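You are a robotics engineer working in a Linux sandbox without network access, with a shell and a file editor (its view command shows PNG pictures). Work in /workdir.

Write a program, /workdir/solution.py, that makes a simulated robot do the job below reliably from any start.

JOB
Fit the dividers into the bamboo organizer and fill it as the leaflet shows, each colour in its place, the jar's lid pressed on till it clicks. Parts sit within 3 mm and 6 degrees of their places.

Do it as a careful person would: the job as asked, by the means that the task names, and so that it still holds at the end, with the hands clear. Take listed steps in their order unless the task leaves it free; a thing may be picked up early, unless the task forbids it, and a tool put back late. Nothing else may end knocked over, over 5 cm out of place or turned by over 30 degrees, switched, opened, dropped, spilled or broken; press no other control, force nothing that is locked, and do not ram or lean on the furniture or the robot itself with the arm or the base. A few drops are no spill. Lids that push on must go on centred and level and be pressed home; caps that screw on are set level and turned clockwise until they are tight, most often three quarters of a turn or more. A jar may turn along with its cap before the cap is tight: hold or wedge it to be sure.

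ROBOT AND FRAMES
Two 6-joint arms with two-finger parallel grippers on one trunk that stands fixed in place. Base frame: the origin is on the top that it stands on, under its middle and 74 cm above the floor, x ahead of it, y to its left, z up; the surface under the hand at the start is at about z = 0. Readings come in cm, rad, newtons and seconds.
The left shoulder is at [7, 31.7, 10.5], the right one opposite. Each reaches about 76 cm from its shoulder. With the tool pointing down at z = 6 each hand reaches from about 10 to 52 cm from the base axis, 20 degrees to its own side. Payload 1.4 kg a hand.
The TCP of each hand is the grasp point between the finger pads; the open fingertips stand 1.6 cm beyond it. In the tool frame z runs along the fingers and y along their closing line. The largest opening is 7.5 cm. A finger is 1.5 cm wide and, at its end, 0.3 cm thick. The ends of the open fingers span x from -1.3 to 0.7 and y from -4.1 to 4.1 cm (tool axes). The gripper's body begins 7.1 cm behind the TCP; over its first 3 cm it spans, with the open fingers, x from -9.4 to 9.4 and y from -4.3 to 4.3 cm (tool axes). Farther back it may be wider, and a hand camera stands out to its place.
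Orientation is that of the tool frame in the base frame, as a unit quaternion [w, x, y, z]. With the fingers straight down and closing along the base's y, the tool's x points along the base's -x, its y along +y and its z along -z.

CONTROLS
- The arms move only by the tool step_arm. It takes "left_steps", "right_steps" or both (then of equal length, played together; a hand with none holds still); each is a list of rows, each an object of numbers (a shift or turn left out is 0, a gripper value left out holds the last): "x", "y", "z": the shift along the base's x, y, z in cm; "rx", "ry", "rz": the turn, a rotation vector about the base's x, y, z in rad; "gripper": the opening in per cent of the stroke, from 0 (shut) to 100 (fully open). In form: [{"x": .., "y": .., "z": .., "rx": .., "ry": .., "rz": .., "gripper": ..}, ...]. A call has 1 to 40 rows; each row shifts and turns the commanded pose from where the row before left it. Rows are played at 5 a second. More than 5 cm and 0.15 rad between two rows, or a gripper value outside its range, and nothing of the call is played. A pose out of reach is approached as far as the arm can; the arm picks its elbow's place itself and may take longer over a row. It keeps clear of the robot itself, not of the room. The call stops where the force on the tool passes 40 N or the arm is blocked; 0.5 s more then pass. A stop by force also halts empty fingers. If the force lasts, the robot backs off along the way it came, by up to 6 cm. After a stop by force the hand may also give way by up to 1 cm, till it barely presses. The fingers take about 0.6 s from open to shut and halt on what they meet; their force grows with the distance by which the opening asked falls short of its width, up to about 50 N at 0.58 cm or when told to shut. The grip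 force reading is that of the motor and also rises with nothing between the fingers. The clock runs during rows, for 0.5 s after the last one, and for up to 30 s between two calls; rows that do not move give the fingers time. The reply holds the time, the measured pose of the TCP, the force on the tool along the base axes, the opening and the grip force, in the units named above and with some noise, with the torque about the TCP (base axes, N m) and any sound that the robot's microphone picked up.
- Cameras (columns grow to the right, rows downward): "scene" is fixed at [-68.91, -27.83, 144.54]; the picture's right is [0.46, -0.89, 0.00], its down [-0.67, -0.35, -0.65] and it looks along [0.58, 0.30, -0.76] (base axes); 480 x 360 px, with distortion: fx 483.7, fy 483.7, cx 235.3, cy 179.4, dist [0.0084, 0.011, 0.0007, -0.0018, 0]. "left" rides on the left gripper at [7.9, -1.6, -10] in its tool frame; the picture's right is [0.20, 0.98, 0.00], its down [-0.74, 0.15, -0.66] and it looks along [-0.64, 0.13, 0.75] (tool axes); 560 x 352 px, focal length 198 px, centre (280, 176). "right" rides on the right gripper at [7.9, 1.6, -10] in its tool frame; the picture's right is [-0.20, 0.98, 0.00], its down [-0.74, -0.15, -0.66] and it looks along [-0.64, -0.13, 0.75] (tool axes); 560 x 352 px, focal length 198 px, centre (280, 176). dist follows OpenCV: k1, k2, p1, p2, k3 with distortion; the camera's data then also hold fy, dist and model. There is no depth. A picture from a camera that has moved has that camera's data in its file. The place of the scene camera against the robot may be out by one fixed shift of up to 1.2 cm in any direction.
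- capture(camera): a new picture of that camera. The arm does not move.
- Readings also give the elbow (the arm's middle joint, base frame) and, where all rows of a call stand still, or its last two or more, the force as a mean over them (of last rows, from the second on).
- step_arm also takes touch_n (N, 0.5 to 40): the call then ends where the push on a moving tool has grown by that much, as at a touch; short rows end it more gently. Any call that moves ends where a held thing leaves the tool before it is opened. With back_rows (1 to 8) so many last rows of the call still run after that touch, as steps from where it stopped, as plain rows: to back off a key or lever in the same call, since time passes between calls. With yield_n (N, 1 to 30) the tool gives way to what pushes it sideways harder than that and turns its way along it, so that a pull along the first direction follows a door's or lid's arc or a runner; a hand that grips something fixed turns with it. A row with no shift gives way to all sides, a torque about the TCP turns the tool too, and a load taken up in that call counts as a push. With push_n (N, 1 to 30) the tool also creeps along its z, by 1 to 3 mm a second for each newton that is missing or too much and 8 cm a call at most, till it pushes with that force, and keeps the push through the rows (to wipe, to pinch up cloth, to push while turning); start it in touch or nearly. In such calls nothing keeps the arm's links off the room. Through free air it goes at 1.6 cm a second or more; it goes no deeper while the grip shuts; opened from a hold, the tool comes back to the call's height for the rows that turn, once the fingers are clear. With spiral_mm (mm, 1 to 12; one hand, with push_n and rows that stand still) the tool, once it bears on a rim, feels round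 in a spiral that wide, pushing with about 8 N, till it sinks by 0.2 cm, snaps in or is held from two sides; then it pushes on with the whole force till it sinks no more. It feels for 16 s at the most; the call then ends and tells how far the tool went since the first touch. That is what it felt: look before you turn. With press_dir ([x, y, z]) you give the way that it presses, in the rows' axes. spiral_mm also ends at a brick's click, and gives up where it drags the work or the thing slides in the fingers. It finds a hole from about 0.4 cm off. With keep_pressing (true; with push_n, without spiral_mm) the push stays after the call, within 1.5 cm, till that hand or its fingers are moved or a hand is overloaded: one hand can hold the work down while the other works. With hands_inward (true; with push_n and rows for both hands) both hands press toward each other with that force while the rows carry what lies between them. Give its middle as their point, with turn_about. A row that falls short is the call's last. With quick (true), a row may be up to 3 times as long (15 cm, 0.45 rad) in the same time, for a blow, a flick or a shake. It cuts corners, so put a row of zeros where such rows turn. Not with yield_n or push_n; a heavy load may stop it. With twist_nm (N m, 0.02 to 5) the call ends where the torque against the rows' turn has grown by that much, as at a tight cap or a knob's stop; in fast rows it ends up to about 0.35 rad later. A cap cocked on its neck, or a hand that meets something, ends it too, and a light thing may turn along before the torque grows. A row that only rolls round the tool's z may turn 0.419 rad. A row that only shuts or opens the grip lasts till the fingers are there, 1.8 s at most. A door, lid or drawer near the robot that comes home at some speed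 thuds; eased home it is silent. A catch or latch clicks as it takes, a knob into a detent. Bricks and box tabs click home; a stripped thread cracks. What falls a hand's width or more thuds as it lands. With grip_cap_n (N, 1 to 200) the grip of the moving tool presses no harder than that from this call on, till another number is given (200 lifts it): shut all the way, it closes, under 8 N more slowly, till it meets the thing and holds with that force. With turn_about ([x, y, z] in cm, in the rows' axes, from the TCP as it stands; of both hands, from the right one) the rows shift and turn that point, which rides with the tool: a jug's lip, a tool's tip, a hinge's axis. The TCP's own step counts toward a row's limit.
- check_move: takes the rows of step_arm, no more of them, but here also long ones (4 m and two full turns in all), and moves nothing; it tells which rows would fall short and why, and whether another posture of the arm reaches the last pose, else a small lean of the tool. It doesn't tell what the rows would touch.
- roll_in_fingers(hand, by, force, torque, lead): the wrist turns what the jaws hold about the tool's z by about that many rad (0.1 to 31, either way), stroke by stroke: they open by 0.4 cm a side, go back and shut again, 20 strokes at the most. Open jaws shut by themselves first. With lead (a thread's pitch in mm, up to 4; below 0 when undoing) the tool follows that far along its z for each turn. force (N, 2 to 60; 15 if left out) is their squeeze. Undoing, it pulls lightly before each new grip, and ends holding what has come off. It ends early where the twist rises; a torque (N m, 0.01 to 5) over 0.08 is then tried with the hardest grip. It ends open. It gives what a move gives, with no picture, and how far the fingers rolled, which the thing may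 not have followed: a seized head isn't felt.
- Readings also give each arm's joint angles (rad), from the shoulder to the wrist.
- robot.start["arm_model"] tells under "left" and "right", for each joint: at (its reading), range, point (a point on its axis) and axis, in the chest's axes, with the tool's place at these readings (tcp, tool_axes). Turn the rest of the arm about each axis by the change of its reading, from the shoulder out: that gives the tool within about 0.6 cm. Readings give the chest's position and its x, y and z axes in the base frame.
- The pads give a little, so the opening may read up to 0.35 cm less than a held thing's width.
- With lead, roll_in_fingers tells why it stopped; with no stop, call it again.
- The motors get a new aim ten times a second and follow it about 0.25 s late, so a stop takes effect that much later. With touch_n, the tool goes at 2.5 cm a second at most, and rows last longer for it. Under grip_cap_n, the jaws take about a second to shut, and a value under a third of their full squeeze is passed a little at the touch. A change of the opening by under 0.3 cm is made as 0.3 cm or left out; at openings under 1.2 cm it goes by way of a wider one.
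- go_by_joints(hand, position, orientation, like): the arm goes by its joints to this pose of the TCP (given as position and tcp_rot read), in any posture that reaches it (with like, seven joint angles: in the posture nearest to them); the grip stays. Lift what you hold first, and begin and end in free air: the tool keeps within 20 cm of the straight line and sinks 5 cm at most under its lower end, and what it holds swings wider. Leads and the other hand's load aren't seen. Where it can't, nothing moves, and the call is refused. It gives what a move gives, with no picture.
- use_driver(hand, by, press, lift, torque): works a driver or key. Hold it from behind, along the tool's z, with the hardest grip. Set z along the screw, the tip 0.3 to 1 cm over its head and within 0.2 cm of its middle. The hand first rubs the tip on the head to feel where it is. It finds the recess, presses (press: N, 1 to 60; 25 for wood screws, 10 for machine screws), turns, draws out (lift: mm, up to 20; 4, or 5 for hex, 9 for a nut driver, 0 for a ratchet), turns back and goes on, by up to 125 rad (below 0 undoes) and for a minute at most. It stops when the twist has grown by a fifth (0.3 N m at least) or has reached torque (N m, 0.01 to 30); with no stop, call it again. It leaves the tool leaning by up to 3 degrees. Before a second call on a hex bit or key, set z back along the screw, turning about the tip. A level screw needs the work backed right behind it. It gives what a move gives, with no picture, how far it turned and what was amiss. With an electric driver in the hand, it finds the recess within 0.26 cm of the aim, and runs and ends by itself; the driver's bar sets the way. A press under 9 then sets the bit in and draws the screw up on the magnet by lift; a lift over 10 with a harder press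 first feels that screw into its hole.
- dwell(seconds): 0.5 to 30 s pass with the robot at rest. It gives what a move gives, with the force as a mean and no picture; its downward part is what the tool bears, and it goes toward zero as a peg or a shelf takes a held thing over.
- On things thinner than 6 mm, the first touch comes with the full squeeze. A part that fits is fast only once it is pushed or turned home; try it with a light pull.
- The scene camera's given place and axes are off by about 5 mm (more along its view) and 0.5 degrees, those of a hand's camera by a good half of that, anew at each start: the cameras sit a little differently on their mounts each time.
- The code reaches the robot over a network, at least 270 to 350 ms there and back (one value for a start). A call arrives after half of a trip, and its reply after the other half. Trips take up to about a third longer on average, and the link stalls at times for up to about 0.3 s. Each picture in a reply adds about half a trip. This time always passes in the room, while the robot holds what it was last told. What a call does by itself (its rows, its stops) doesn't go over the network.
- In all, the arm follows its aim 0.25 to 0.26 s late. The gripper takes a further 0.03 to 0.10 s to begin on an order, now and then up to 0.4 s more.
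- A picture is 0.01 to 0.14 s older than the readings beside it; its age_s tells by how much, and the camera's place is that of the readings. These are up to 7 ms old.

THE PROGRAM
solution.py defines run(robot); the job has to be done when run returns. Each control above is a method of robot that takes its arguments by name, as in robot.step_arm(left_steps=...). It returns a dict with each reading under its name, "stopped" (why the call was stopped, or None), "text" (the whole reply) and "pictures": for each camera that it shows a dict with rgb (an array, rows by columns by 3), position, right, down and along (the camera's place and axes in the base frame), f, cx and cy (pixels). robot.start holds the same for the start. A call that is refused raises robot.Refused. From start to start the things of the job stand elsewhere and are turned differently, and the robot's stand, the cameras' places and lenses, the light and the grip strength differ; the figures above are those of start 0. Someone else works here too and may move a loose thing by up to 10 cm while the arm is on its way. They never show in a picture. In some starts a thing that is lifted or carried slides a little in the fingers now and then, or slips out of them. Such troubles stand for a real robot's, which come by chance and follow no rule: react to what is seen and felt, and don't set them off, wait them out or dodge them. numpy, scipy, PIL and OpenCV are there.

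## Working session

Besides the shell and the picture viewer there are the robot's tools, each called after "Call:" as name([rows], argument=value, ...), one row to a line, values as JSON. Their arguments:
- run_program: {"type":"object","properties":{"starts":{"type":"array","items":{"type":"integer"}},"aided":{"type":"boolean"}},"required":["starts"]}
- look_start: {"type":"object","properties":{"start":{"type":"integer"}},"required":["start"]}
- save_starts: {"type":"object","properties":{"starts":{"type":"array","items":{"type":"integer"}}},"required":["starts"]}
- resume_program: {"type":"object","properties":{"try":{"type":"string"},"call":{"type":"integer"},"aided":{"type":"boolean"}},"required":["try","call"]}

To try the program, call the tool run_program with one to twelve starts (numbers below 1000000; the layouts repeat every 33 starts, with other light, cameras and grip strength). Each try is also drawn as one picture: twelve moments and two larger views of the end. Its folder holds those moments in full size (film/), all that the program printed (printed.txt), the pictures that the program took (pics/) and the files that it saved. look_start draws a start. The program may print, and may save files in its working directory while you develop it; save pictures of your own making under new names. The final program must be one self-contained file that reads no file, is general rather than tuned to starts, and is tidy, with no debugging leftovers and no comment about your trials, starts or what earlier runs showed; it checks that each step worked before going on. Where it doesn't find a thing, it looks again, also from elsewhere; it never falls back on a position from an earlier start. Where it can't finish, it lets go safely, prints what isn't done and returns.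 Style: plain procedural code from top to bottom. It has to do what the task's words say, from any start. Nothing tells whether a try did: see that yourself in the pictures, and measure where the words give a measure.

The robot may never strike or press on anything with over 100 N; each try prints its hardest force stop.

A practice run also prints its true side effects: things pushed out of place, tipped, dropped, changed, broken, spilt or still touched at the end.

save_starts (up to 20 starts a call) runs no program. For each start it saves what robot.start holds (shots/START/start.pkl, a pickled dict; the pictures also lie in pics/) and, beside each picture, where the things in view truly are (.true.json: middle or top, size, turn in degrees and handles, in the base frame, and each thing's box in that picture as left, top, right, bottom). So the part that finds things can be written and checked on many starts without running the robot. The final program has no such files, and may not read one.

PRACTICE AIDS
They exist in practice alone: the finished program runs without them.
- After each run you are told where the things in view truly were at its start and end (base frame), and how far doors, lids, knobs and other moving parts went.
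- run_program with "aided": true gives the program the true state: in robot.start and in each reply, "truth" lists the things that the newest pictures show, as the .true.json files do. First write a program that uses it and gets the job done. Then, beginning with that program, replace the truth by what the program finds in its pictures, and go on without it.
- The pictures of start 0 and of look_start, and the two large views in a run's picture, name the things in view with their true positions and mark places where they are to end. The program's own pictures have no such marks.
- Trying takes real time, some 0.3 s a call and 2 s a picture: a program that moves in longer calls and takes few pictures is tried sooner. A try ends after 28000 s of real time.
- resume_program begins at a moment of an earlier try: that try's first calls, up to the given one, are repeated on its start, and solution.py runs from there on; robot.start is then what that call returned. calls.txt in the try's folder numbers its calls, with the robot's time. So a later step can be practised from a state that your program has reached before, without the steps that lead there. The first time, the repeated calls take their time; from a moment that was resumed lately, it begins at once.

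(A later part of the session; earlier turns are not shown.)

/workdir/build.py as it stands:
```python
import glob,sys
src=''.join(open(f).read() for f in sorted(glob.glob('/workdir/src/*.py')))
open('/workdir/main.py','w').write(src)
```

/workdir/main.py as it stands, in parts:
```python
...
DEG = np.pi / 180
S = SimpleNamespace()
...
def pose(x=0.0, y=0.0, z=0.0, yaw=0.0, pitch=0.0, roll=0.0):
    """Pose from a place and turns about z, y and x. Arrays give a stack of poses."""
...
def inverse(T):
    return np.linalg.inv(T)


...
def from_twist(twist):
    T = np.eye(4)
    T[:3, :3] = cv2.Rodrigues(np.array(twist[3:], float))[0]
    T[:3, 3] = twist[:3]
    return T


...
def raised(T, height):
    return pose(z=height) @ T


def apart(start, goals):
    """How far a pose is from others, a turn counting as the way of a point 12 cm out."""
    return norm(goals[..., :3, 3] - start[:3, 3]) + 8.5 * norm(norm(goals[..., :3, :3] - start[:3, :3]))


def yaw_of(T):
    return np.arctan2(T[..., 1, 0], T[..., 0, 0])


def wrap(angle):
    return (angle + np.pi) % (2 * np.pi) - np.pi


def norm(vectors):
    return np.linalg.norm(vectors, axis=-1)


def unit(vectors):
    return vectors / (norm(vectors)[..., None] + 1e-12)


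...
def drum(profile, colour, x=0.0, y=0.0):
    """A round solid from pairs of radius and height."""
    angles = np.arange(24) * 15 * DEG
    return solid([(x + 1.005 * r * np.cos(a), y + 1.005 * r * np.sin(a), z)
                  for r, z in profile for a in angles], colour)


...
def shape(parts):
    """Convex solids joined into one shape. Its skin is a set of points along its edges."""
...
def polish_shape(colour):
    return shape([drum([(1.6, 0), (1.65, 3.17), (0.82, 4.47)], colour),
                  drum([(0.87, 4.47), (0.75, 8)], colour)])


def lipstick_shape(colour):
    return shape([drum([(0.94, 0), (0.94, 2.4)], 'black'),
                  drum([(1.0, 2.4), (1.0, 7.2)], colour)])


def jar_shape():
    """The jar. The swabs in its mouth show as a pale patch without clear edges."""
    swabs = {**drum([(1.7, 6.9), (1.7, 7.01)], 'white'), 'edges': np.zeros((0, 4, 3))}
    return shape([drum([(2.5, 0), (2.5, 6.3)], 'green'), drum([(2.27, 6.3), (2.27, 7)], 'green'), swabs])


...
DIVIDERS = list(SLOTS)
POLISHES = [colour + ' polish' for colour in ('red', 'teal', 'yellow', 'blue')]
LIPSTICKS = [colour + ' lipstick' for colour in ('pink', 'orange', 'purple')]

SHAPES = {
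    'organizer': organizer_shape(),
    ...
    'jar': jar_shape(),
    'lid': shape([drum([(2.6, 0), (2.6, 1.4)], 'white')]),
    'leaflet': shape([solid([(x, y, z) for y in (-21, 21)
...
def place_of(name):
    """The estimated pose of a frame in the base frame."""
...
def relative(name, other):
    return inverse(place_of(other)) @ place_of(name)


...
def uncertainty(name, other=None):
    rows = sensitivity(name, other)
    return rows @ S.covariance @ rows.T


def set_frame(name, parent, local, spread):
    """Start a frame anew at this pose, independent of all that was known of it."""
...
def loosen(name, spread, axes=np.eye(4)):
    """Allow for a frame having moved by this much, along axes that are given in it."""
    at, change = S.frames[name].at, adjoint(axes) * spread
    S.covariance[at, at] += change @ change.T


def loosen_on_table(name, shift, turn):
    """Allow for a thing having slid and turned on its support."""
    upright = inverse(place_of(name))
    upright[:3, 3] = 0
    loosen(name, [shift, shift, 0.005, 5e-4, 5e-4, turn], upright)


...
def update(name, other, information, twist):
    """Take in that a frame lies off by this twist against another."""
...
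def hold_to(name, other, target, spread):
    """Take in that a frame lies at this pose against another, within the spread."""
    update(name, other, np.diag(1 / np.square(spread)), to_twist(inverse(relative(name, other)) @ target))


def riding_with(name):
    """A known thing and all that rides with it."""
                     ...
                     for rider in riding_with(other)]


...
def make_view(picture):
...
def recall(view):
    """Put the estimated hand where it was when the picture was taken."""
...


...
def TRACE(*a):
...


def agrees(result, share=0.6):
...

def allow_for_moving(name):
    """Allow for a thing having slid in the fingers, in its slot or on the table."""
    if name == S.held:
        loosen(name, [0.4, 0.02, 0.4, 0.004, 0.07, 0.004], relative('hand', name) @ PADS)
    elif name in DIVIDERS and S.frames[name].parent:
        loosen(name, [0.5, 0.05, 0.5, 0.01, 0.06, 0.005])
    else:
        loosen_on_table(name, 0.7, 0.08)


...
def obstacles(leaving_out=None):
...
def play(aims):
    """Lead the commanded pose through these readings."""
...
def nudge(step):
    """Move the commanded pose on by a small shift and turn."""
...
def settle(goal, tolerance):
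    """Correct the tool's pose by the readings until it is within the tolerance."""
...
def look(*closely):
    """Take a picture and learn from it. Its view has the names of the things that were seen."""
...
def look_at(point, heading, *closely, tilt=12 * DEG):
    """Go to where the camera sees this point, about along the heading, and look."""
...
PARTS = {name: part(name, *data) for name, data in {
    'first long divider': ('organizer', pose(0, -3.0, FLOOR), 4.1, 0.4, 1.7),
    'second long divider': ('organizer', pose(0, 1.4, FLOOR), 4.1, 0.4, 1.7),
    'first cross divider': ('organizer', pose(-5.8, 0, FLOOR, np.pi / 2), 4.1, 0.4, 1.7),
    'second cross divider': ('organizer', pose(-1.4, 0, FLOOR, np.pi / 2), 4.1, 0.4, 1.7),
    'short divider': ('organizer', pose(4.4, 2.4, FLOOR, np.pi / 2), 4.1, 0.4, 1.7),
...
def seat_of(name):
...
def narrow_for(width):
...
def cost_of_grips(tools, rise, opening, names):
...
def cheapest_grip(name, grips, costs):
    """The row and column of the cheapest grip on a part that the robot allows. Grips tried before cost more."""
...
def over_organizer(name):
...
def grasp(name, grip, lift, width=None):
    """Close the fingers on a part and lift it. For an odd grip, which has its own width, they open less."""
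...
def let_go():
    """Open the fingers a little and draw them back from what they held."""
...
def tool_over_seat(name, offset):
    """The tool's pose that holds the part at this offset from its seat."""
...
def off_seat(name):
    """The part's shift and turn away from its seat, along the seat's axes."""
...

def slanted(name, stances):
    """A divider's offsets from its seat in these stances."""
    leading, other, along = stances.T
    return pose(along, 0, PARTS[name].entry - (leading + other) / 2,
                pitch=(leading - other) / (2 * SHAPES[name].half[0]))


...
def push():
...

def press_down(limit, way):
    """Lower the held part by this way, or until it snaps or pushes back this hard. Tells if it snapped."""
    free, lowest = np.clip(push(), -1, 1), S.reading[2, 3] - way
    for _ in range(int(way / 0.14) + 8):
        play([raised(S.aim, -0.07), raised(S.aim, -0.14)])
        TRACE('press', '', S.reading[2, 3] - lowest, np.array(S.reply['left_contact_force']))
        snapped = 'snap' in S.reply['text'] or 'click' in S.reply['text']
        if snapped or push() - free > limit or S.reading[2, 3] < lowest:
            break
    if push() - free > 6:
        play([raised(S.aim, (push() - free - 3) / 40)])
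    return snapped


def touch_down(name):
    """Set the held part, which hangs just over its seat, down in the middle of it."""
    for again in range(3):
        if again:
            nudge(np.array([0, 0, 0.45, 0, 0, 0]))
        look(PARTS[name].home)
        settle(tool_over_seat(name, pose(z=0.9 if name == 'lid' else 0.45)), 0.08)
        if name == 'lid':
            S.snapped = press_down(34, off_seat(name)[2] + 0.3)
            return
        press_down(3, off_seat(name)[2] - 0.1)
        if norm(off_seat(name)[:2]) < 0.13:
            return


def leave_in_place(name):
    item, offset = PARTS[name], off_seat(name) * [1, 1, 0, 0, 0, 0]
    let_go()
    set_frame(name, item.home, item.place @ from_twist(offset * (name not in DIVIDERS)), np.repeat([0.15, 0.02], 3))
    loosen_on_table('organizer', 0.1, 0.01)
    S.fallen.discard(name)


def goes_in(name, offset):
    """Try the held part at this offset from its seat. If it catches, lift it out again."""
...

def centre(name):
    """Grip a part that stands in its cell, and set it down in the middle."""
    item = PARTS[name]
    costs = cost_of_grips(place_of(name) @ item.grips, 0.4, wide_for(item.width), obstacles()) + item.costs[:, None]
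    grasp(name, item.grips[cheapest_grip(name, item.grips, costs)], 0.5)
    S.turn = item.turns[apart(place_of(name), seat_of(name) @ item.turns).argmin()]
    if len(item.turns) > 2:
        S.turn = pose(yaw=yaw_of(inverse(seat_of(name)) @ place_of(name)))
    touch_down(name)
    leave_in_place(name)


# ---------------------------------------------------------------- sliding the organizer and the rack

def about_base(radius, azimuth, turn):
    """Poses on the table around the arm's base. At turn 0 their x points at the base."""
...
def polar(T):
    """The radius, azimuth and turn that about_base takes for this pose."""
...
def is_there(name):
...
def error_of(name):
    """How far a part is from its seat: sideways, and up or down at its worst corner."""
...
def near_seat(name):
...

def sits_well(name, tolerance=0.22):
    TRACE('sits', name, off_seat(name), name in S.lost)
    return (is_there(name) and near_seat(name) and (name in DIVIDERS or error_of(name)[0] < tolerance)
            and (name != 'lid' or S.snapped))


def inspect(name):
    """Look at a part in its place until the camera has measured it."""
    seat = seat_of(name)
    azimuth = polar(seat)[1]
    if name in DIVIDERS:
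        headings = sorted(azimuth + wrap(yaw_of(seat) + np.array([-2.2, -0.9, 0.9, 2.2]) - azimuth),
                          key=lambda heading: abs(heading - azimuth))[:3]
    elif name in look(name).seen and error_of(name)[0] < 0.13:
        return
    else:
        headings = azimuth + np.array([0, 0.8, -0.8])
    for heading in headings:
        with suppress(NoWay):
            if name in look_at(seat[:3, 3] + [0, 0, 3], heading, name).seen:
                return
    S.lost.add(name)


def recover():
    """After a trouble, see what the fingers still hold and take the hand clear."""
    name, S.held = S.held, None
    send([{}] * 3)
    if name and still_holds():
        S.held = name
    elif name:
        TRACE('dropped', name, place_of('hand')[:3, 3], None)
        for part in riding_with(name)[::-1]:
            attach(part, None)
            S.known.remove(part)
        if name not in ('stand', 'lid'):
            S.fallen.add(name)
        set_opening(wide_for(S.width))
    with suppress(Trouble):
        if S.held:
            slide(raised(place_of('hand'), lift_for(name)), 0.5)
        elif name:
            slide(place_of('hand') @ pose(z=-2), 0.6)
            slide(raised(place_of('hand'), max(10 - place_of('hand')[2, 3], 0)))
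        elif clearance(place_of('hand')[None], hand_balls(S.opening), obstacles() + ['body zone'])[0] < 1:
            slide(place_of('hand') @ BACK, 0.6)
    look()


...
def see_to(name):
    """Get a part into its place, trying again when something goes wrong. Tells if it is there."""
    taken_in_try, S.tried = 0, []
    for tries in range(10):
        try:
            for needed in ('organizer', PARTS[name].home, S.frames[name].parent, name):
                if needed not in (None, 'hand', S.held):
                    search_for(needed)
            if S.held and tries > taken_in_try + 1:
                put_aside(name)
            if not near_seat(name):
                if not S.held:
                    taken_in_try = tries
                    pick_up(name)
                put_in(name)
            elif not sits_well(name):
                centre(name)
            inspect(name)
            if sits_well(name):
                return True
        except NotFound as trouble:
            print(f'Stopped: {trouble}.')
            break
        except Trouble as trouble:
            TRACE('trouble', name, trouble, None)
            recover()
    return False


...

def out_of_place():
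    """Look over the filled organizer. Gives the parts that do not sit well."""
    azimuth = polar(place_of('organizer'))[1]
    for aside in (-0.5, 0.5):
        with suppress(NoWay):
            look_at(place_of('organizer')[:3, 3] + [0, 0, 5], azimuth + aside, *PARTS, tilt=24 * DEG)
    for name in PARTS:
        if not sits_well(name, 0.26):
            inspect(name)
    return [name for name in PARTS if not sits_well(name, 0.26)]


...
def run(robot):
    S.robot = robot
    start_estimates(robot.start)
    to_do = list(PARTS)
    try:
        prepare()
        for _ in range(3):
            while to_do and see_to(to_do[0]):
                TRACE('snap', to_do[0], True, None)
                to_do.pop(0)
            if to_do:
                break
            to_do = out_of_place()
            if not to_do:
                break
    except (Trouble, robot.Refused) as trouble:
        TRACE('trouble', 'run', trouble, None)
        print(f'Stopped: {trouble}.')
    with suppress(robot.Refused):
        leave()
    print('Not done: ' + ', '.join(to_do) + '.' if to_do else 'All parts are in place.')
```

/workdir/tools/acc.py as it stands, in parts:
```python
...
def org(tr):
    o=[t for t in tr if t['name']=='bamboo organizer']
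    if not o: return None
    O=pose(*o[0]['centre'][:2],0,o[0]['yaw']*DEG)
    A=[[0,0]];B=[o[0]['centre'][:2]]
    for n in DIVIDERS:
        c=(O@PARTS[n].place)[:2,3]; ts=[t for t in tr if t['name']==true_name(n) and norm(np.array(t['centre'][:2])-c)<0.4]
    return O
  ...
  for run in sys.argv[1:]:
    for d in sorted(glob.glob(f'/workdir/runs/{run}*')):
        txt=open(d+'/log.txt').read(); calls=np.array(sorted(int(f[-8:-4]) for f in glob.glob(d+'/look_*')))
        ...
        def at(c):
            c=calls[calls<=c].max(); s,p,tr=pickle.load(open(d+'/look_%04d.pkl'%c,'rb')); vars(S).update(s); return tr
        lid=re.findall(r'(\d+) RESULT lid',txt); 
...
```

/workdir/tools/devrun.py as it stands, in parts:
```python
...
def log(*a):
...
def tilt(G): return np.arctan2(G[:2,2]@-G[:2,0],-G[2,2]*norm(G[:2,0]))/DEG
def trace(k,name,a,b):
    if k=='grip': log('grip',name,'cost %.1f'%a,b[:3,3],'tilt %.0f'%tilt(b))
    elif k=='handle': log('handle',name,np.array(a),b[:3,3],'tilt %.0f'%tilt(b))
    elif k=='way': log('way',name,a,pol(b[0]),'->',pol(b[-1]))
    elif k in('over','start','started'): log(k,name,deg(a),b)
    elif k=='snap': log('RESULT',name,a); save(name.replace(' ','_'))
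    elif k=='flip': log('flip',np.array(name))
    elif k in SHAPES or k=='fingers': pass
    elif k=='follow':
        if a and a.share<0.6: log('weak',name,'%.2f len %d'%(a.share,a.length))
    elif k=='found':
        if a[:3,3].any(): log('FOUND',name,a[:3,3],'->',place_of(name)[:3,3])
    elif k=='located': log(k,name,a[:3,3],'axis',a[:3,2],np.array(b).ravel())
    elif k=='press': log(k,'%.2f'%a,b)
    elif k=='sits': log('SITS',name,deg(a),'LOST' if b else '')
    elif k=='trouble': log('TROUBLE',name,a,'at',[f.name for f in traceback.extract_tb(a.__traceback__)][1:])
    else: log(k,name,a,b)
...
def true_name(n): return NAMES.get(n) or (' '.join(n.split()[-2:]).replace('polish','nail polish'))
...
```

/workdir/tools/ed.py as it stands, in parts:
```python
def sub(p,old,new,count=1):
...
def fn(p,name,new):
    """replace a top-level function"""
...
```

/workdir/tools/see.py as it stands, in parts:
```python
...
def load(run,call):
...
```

View /workdir/v/a.png

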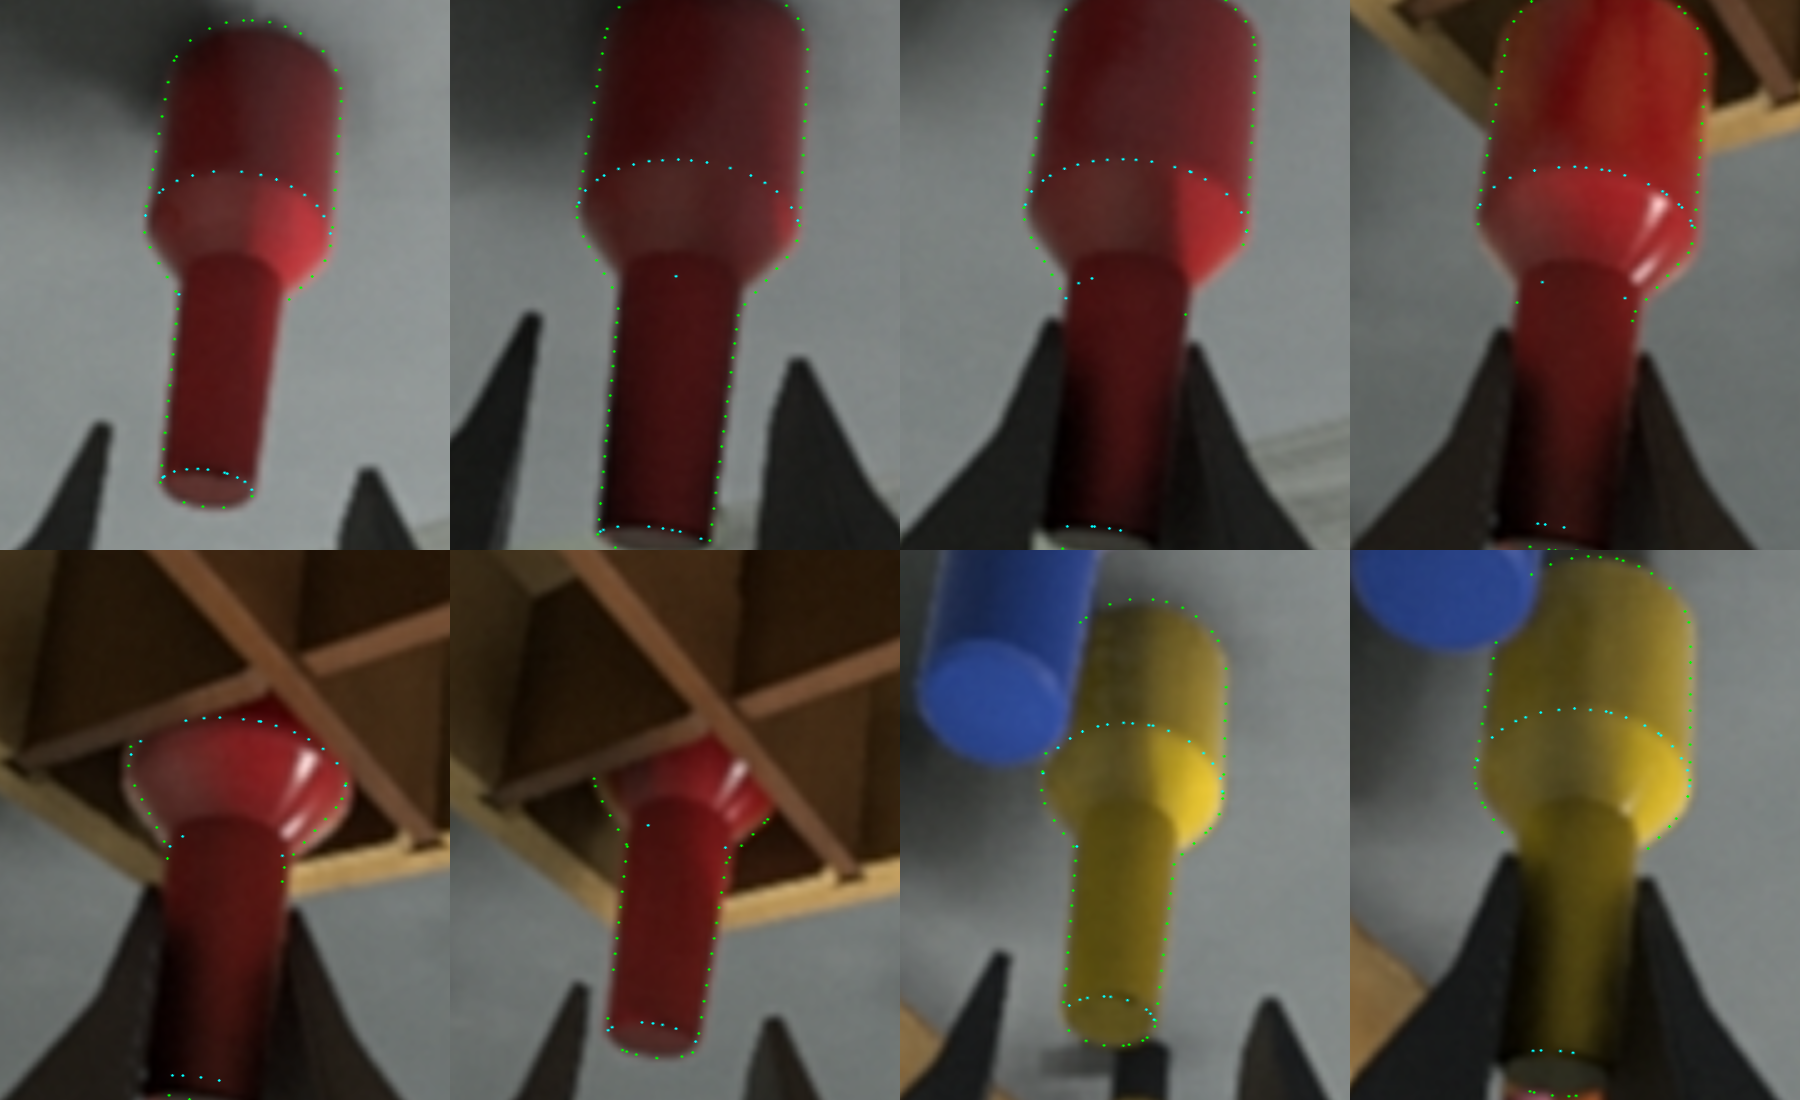

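```bash
cd /workdir/tools && cat > ray0.py <<'EOF'
"""cache looks with a held round part over the organizer, with the organizer fitted"""
from acc import *
out=[]
for run in sys.argv[1:]:
  for d in sorted(glob.glob(f'/workdir/runs/{run}*')):
    calls=sorted(int(f[-8:-4]) for f in glob.glob(d+'/look_*')); cnt={}
    for c in calls:
        s,p,tr=pickle.load(open(d+'/look_%04d.pkl'%c,'rb')); vars(S).update(s); n=S.held
        if n not in PARTS or n in DIVIDERS or not tr or org(tr) is None or not over_organizer(n) or off_seat(n)[2]<PARTS[n].entry-0.2 or cnt.get(n,0)>=1: continue
        ts=[t for t in tr if t['name']==true_name(n)]
        if not ts or ts[0]['tilt']>1: continue
        view=make_view(p); recall(view); t=ts[0]; T=inverse(org(tr))@pose(*t['centre'],t['yaw']*DEG)@pose(z=-SHAPES[n].half[2])
        if n=='stand' and T[0,0]*relative(n,'organizer')[0,0]<0: T=T@pose(yaw=np.pi)
        for k in DIVIDERS: set_frame(k,'organizer',PARTS[k].place,EXACT)
        loosen('organizer',np.repeat([0.3,0.01],3))
        for _ in range(2):
            r=fit(view,['organizer']+DIVIDERS)
            if not agrees(r): break
            S.frames['organizer'].local=S.frames['organizer'].local@from_twist(np.linalg.solve(r.information+inverse(uncertainty('organizer','camera')),r.information@r.twist))
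        else:
            cnt[n]=cnt.get(n,0)+1; out.append((d+'/look_%04d.pkl'%c,n,T,S.frames['organizer'].local))
pickle.dump(out,open('/tmp/ray.pkl','wb')); print(len(out))
EOF
cat > ray1.py <<'EOF'
from acc import *
def test(kinds):
    res={}
    for f,n,T,O in pickle.load(open('/tmp/ray.pkl','rb')):
        if n.split()[-1] not in kinds: continue
        s,p,tr=pickle.load(open(f,'rb')); vars(S).update(s); view=make_view(p); recall(view); S.frames['organizer'].local=O
        set_frame(n,'organizer',T,EXACT); S.covariance[:]=0; loosen(n,[0.3,0.3,0.3,0.01,0.01,0.01],pose(*SHAPES[n].middle)); q=fit(view,[n])
        if not agrees(q): continue
        C=inverse(q.information+inverse(uncertainty(n,'camera')+1e-10*np.eye(6))); e=C@q.information@q.twist
        m=SHAPES[n].middle; e=e[:3]+np.cross(e[3:],m); ray=unit(m-relative('camera',n)[:3,3]); y=relative('hand',n)[:3,1]
        res.setdefault(n.split()[-1],[]).append([e@ray,e@unit(np.cross(y,ray)),e@y,q.share,q.creases,q.length,tilt(relative('hand','organizer')),np.sqrt(ray@C[:3,:3]@ray)])
    for k,v in res.items():
        v=np.array(v); print(k,len(v),'median',np.median(v,0),'std',v.std(0)[:3],'| high tilt',np.median(v[v[:,6]>20,0]) if (v[:,6]>20).any() else '')
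if __name__=='__main__':
    test(['polish','lipstick','jar','lid','stand'])
EOF
export OMP_NUM_THREADS=1; time python3 ray0.py 030 027; time python3 ray1.py
```

```text
108
polish 43 median [  0.06  -0.04   0.01   0.93   0.8  138.    15.83   0.1 ] std [0.16 0.05 0.07] | high tilt 0.08762597952155529
stand 11 median [ -0.04  -0.    -0.01   0.99   0.77 249.     8.18   0.04] std [0.1  0.05 0.1 ] | high tilt 0.09397619735665245
lipstick 32 median [  0.16  -0.01   0.04   0.89   1.   141.    16.14   0.12] std [0.1  0.07 0.09] | high tilt 0.14767924237246613
jar 11 median [  0.11   0.     0.02   1.     0.88 213.     8.72   0.06] std [0.08 0.04 0.07] | high tilt 
lid 11 median [  0.11   0.03   0.03   0.98   0.96 132.     8.02   0.1 ] std [0.1  0.04 0.04] | high tilt 0.1360003297989035
real	0m27.058s
user	0m26.034s
sys	0m0.681s

real	0m7.169s
user	0m7.078s
sys	0m0.068s
```

```bash
cd /workdir/tools && cat > ray2.py <<'EOF'
from ray1 import *
def pol_(body,cap):
    for n in POLISHES: c=n.split()[0]; SHAPES[n]=shape([drum(body,c),drum(cap,c)])
    print(body,cap); test(['polish'])
def lip_(base,cap):
    for n in LIPSTICKS: c=n.split()[0]; SHAPES[n]=shape([drum(base,'black'),drum(cap,c)])
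    print(base,cap); test(['lipstick'])
def jar_(body,neck):
    swabs = {**drum([(1.7, 6.9), (1.7, 7.01)], 'white'), 'edges': np.zeros((0, 4, 3))}
    SHAPES['jar']=shape([drum(body,'green'),drum(neck,'green'),swabs]); print(body,neck); test(['jar'])
def lid_(p): SHAPES['lid']=shape([drum(p,'white')]); print(p); test(['lid'])
pol_([(1.48,0),(1.6,0.12),(1.63,3.17),(0.88,4.47)],[(0.92,4.47),(0.77,8)])
pol_([(1.55,0),(1.63,3.17),(0.88,4.47)],[(0.92,4.47),(0.77,8)])
pol_([(1.58,0),(1.62,3.2),(0.88,4.47)],[(0.92,4.47),(0.77,8)])
pol_([(1.6,0.06),(1.62,3.2),(0.88,4.47)],[(0.92,4.47),(0.77,7.97)])
lip_([(0.96,0),(0.96,2.4)],[(0.97,2.4),(0.97,7.2)])
lip_([(0.94,0),(0.94,2.4)],[(0.98,2.45),(0.98,7.17)])
lip_([(0.94,0.03),(0.94,2.4)],[(0.98,2.4),(0.98,7.15)])
jar_([(2.5,0),(2.5,6.3)],[(2.2,6.3),(2.2,7)])
jar_([(2.5,0),(2.5,6.2)],[(2.23,6.2),(2.2,7)])
lid_([(2.6,0),(2.55,1.4)])
lid_([(2.6,0),(2.6,1.3),(2.5,1.4)])
lid_([(2.58,0),(2.58,1.37)])
EOF
export OMP_NUM_THREADS=1; time python3 ray2.py
```

```text
[(1.48, 0), (1.6, 0.12), (1.63, 3.17), (0.88, 4.47)] [(0.92, 4.47), (0.77, 8)]
polish 43 median [ -0.03   0.02  -0.01   0.96   1.   141.    15.83   0.1 ] std [0.19 0.06 0.08] | high tilt 0.022613047661044813
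[(1.55, 0), (1.63, 3.17), (0.88, 4.47)] [(0.92, 4.47), (0.77, 8)]
polish 43 median [ -0.     0.01   0.     0.93   0.83 135.    15.83   0.1 ] std [0.15 0.06 0.09] | high tilt 0.05983093698703715
[(1.58, 0), (1.62, 3.2), (0.88, 4.47)] [(0.92, 4.47), (0.77, 8)]
polish 43 median [  0.02  -0.     0.01   0.95   1.   135.    15.83   0.11] std [0.16 0.05 0.08] | high tilt 0.09696966607856564
[(1.6, 0.06), (1.62, 3.2), (0.88, 4.47)] [(0.92, 4.47), (0.77, 7.97)]
polish 43 median [ -0.01  -0.01   0.01   0.96   1.   138.    15.83   0.1 ] std [0.17 0.06 0.08] | high tilt 0.06611847777348116
[(0.96, 0), (0.96, 2.4)] [(0.97, 2.4), (0.97, 7.2)]
lipstick 31 median [  0.16  -0.01   0.04   0.88   1.   144.    16.14   0.12] std [0.11 0.07 0.08] | high tilt 0.16375189738932489
[(0.94, 0), (0.94, 2.4)] [(0.98, 2.45), (0.98, 7.17)]
lipstick 32 median [  0.05  -0.     0.03   0.88   1.   147.    16.14   0.12] std [0.09 0.07 0.08] | high tilt 0.08898265525347396
[(0.94, 0.03), (0.94, 2.4)] [(0.98, 2.4), (0.98, 7.15)]
lipstick 32 median [  0.05  -0.02   0.03   0.89   0.86 142.5   16.14   0.12] std [0.08 0.07 0.08] | high tilt 0.03303363325379162
[(2.5, 0), (2.5, 6.3)] [(2.2, 6.3), (2.2, 7)]
jar 11 median [  0.04   0.     0.     1.     0.89 213.     8.72   0.06] std [0.06 0.04 0.07] | high tilt 
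[(2.5, 0), (2.5, 6.2)] [(2.23, 6.2), (2.2, 7)]
jar 11 median [  0.06  -0.03   0.01   1.     0.76 207.     8.72   0.06] std [0.06 0.04 0.07] | high tilt 
[(2.6, 0), (2.55, 1.4)]
lid 11 median [  0.05   0.02   0.04   0.98   0.94 135.     8.02   0.1 ] std [0.1  0.04 0.04] | high tilt 0.07474582659216857
[(2.6, 0), (2.6, 1.3), (2.5, 1.4)]
lid 11 median [ -0.07  -0.02   0.02   0.98   0.76 135.     8.02   0.09] std [0.11 0.03 0.04] | high tilt -0.10003993494130173
[(2.58, 0), (2.58, 1.37)]
lid 11 median [ -0.03   0.02   0.01   0.98   0.96 135.     8.02   0.1 ] std [0.1  0.04 0.04] | high tilt -0.012431529561260606
real	0m20.367s
user	0m20.131s
sys	0m0.228s
```

```bash
cd /workdir && cp -r src /tmp/src_030 && cat tools/ed.py && cat > /tmp/e1.py <<'EOF'
import sys; sys.path.insert(0,'/workdir/tools')
from ed import *
sub('b_shapes','''drum([(1.6, 0), (1.65, 3.17), (0.82, 4.47)], colour),
                  drum([(0.87, 4.47), (0.75, 8)], colour)''','''drum([(1.55, 0), (1.62, 3.2), (0.88, 4.47)], colour),
                  drum([(0.92, 4.47), (0.77, 8)], colour)''')
sub('b_shapes',"drum([(1.0, 2.4), (1.0, 7.2)], colour)","drum([(0.98, 2.4), (0.98, 7.13)], colour)")
sub('b_shapes',"drum([(2.27, 6.3), (2.27, 7)], 'green')","drum([(2.2, 6.3), (2.2, 7)], 'green')")
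sub('b_shapes',"drum([(2.6, 0), (2.6, 1.4)], 'white')","drum([(2.58, 0), (2.58, 1.38)], 'white')")
sub('b_shapes',"""for colour in ('pink', 'orange', 'purple')]
""","""for colour in ('pink', 'orange', 'purple')]
LOOSE_IN_CELLS = [*POLISHES, 'stand', 'jar']
""")
sub('e_seeing',"loosen(name, [0.5, 0.05, 0.5, 0.01, 0.06, 0.005])",
 "loosen(name, [0.5, 0.07, 0.5, 0.08 if S.frames[name].parent == 'rack' else 0.01, 0.06, 0.005])")
fn('i_put','press_down','''def press_down(limit, way):
    """Lower the held part by this way, or until it snaps or pushes back this hard. Tells if it snapped."""
    free, lowest = np.clip(push(), -1, 1), S.reading[2, 3] - way
    for _ in range(int(way / 0.14) + 8):
        play([raised(S.aim, -0.07), raised(S.aim, -0.14)])
        TRACE('press', '', S.reading[2, 3] - lowest, np.array(S.reply['left_contact_force']))
        snapped = 'snap' in S.reply['text'] or 'click' in S.reply['text']
        if snapped or push() - free > limit or S.reading[2, 3] < lowest:
            break
    if push() - free > 6:
        play([raised(S.aim, S.reading[2, 3] + 0.1 - S.aim[2, 3])])
    return snapped
''')
fn('i_put','touch_down','''def move_to_middle(name):
    """Move the held part, and what it sits in, to the middle of its place in the organizer."""
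    item = PARTS[name]
    place = item.place if item.home == 'organizer' else PARTS[item.home].place @ item.place
    for _ in range(6):
        miss = (place_of('organizer') @ place - place_of(name))[:2, 3]
        TRACE('middle', name, miss, S.reply['left_contact_force'])
        if norm(miss) < 0.05:
            return
        nudge(np.r_[miss, 0, 0, 0, 0])


def touch_down(name):
    """Bring the held part, which hangs over its seat, down to it. The lid is pressed on."""
    home = PARTS[name].home
    look(home)
    settle(tool_over_seat(name, pose(z=0.9 if name == 'lid' else 0.15)), 0.09)
    if name == 'lid':
        S.snapped = press_down(34, off_seat(name)[2] + 0.3)
        loosen_on_table('jar', 0.2, 0.01)
        allow_for_moving('lid')
    look(home)
    if name == 'lid' and S.snapped:
        hold_to('lid', 'jar', PARTS['lid'].place, [0.03, 0.03, 9, 9, 9, 9])
    move_to_middle(name)
''')
fn('i_put','leave_in_place','''def leave_in_place(name):
    item = PARTS[name]
    let_go()
    set_frame(name, item.home, item.place, np.repeat([0.2, 0.02], 3))
    loosen_on_table('organizer', 0.1, 0.01)
    if item.home != 'organizer':
        loosen_on_table(item.home, 0.2, 0.02)
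    S.fallen.discard(name)
''')
fn('i_put','centre','''def centre(name):
    """Grip a part that stands in its cell and slide it to the middle. A closed jar is held by its lid."""
    item = handle = PARTS[name]
    grips = item.grips
    if 'lid' in riding_with(name)[1:]:
        handle = PARTS['lid']
        grips = handle.place @ handle.grips
    costs = cost_of_grips(place_of(name) @ grips, 0.4, narrow_for(handle.width), obstacles()) + handle.costs[:, None]
    grasp(name, grips[cheapest_grip(name, grips, costs)], 0.15, handle.width)
    S.turn = item.turns[apart(place_of(name), seat_of(name) @ item.turns).argmin()]
    if len(item.turns) > 2:
        S.turn = pose(yaw=yaw_of(inverse(seat_of(name)) @ place_of(name)))
    touch_down(name)
    leave_in_place(name)
''')
fn('z_run','sits_well','''def sits_well(name, tolerance):
    TRACE('sits', name, off_seat(name), name in S.lost)
    centred = name not in LOOSE_IN_CELLS or error_of(name)[0] < tolerance
    return is_there(name) and near_seat(name) and centred and (name != 'lid' or S.snapped)
''')
fn('z_run','inspect','''def inspect(name):
    """Measure a part in its place. One that is loose in its cell is looked at from several sides."""
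    item, seat = PARTS[name], seat_of(name)
    azimuth = polar(seat)[1]
    if name in DIVIDERS:
        headings = azimuth + wrap(yaw_of(seat) + np.array([-2.2, -0.9, 0.9, 2.2]) - azimuth)
        headings, seen = sorted(headings, key=lambda heading: abs(heading - azimuth))[:3], 0
    else:
        headings, seen = azimuth + np.array([0.7, -0.7, 0]), int(name in look(item.home, name).seen)
    for heading in headings:
        if seen < (3 if name in LOOSE_IN_CELLS else 1):
            with suppress(NoWay):
                seen += name in look_at(seat[:3, 3] + [0, 0, 4], heading, name).seen
    if not seen:
        S.lost.add(name)
    elif near_seat(name) and name != 'lid':
        # Knowing that it stands on its floor makes the measurement of its place sharper.
        hold_to(name, item.home, item.place, [9, 9, 0.01, 0.002, 0.002, 9])
''')
sub('z_run','''            elif not sits_well(name):
                centre(name)
            inspect(name)
            if sits_well(name):''','''            elif tries and not sits_well(name, tolerance):
                centre(name)
            inspect(name)
            if sits_well(name, tolerance):''')
sub('z_run','''    for tries in range(10):
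        try:''','''    for tries, tolerance in enumerate(np.linspace(0.17, 0.26, 10)):
        try:''')
fn('z_run','out_of_place','''def out_of_place():
    """Look over the filled organizer. Gives the things in it that do not sit well."""
    azimuth, things = polar(place_of('organizer'))[1], [name for name in PARTS if name not in DIVIDERS]
    for name in LOOSE_IN_CELLS:
        loosen_on_table(name, 0.06, 0.01)
    for aside in (-0.5, 0.5):
        with suppress(NoWay):
            look_at(place_of('organizer')[:3, 3] + [0, 0, 5], azimuth + aside, *things, tilt=24 * DEG)
    return [name for name in things if not sits_well(name, 0.26)]
''')
sub('z_run',"    to_do = list(PARTS)\n","""    # The stand and the jar are measured again once they have taken the lipsticks and the lid.
    to_do = [*DIVIDERS, *POLISHES, 'stand', *LIPSTICKS, 'stand', 'jar', 'lid', 'jar']
""")
sub('z_run',"', '.join(to_do)","', '.join(dict.fromkeys(to_do))")
EOF
python3 /tmp/e1.py && python3 build.py && cd tools && export OMP_NUM_THREADS=1 && python3 ray1.py && python3 see.py 030_start43 205 218 231 283 k=2 crop="(120,20,400,220)" n=2 closely="first cross divider"
```

```text
def sub(p,old,new,count=1):
    p='/workdir/src/'+p; s=open(p).read(); assert s.count(old)>=1,('NOT FOUND',old[:60]); assert count!=1 or s.count(old)==1,('MANY',old[:60]); open(p,'w').write(s.replace(old,new))
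def fn(p,name,new):
    """replace a top-level function"""
    import re
    p='/workdir/src/'+p; s=open(p).read(); m=re.search(r'^def %s\(.*?(?=^\S|\Z)'%name,s[:],re.S|re.M)
    a=s.index('def %s('%name); b=re.search(r'\n\n\n(?=\S)',s[a:]); b=a+b.start()+1 if b else len(s)
    open(p,'w').write(s[:a]+new.strip('\n')+'\n'+s[b:] if new.strip() else s[:a]+s[b+2:])Traceback (most recent call last):
  File "/tmp/e1.py", line 3, in <module>
    sub('b_shapes','''drum([(1.6, 0), (1.65, 3.17), (0.82, 4.47)], colour),
    ~~~^^^^^^^^^^^^^^^^^^^^^^^^^^^^^^^^^^^^^^^^^^^^^^^^^^^^^^^^^^^^^^^^^^^^
                      drum([(0.87, 4.47), (0.75, 8)], colour)''','''drum([(1.55, 0), (1.62, 3.2), (0.88, 4.47)], colour),
                      ^^^^^^^^^^^^^^^^^^^^^^^^^^^^^^^^^^^^^^^^^^^^^^^^^^^^^^^^^^^^^^^^^^^^^^^^^^^^^^^^^^^^^^^^^^^^^^^^^^^
                      drum([(0.92, 4.47), (0.77, 8)], colour)''')
                      ^^^^^^^^^^^^^^^^^^^^^^^^^^^^^^^^^^^^^^^^^^^
  File "/workdir/tools/ed.py", line 2, in sub
    p='/workdir/src/'+p; s=open(p).read(); assert s.count(old)>=1,('NOT FOUND',old[:60]); assert count!=1 or s.count(old)==1,('MANY',old[:60]); open(p,'w').write(s.replace(old,new))
                           ~~~~^^^
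FileNotFoundError: [Errno 2] No such file or directory: '/workdir/src/b_shapes'
```

```bash
cd /workdir && sed -i "s#p='/workdir/src/'+p;#p='/workdir/src/'+p.removesuffix('.py')+'.py';#" tools/ed.py && python3 /tmp/e1.py && python3 build.py && cd tools && export OMP_NUM_THREADS=1 && python3 ray1.py && python3 see.py 030_start43 205 218 231 283 k=2 crop="(120,20,400,220)" n=2 closely="first cross divider"
```

```text
polish 43 median [  0.01   0.01   0.01   0.95   1.   135.    15.83   0.1 ] std [0.17 0.06 0.09] | high tilt 0.04184622196210257
stand 11 median [ -0.04  -0.    -0.01   0.99   0.77 249.     8.18   0.04] std [0.1  0.05 0.1 ] | high tilt 0.09397619735665245
lipstick 32 median [  0.02  -0.03   0.04   0.9    1.   141.    16.14   0.12] std [0.08 0.07 0.08] | high tilt 0.032233758863777995
jar 11 median [  0.04   0.     0.     1.     0.89 213.     8.72   0.06] std [0.06 0.04 0.07] | high tilt 
lid 11 median [ -0.     0.02   0.01   0.98   0.96 132.     8.02   0.1 ] std [0.1  0.04 0.04] | high tilt 0.010370131964414397
205 seen ['first cross divider', 'organizer', 'rack'] lost set()
218 seen ['first cross divider', 'organizer', 'rack'] lost set()
231 seen ['first cross divider', 'organizer', 'rack'] lost set()
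283 seen ['first cross divider', 'organizer', 'rack'] lost set()
```

```bash
cd /workdir && cat > /tmp/e2.py <<'EOF'
import sys; sys.path.insert(0,'/workdir/tools')
from ed import *
sub('z_run',"""        hold_to(name, item.home, item.place, [9, 9, 0.01, 0.002, 0.002, 9])
""","""        hold_to(name, item.home, item.place @ turn_on_seat(name), [9, 9, 0.01, 0.002, 0.002, 9])
""")
sub('i_put','''def slanted(name''','''def turn_on_seat(name):
    return pose(yaw=yaw_of(inverse(seat_of(name)) @ place_of(name)))


def slanted(name''')
sub('i_put','''    S.turn = item.turns[apart(place_of(name), seat_of(name) @ item.turns).argmin()]
    if len(item.turns) > 2:
        S.turn = pose(yaw=yaw_of(inverse(seat_of(name)) @ place_of(name)))
''','''    S.turn = turn_on_seat(name)
    if name == 'stand':
        S.turn = item.turns[apart(S.turn, item.turns).argmin()]
''')
sub('z_run','''            recover()
    return False
''','''            recover()
    return sits_well(name, np.inf)
''')
EOF
python3 /tmp/e2.py && python3 build.py && python3 - <<'EOF'
import re
s=open('/workdir/tools/devrun.py').read()
s=s.replace("    elif k=='press':","    elif k=='middle': log(k,name,a,b)\n    elif k=='press':")
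open('/workdir/tools/devrun.py','w').write(s)
EOF
```

```text
(no output)
```

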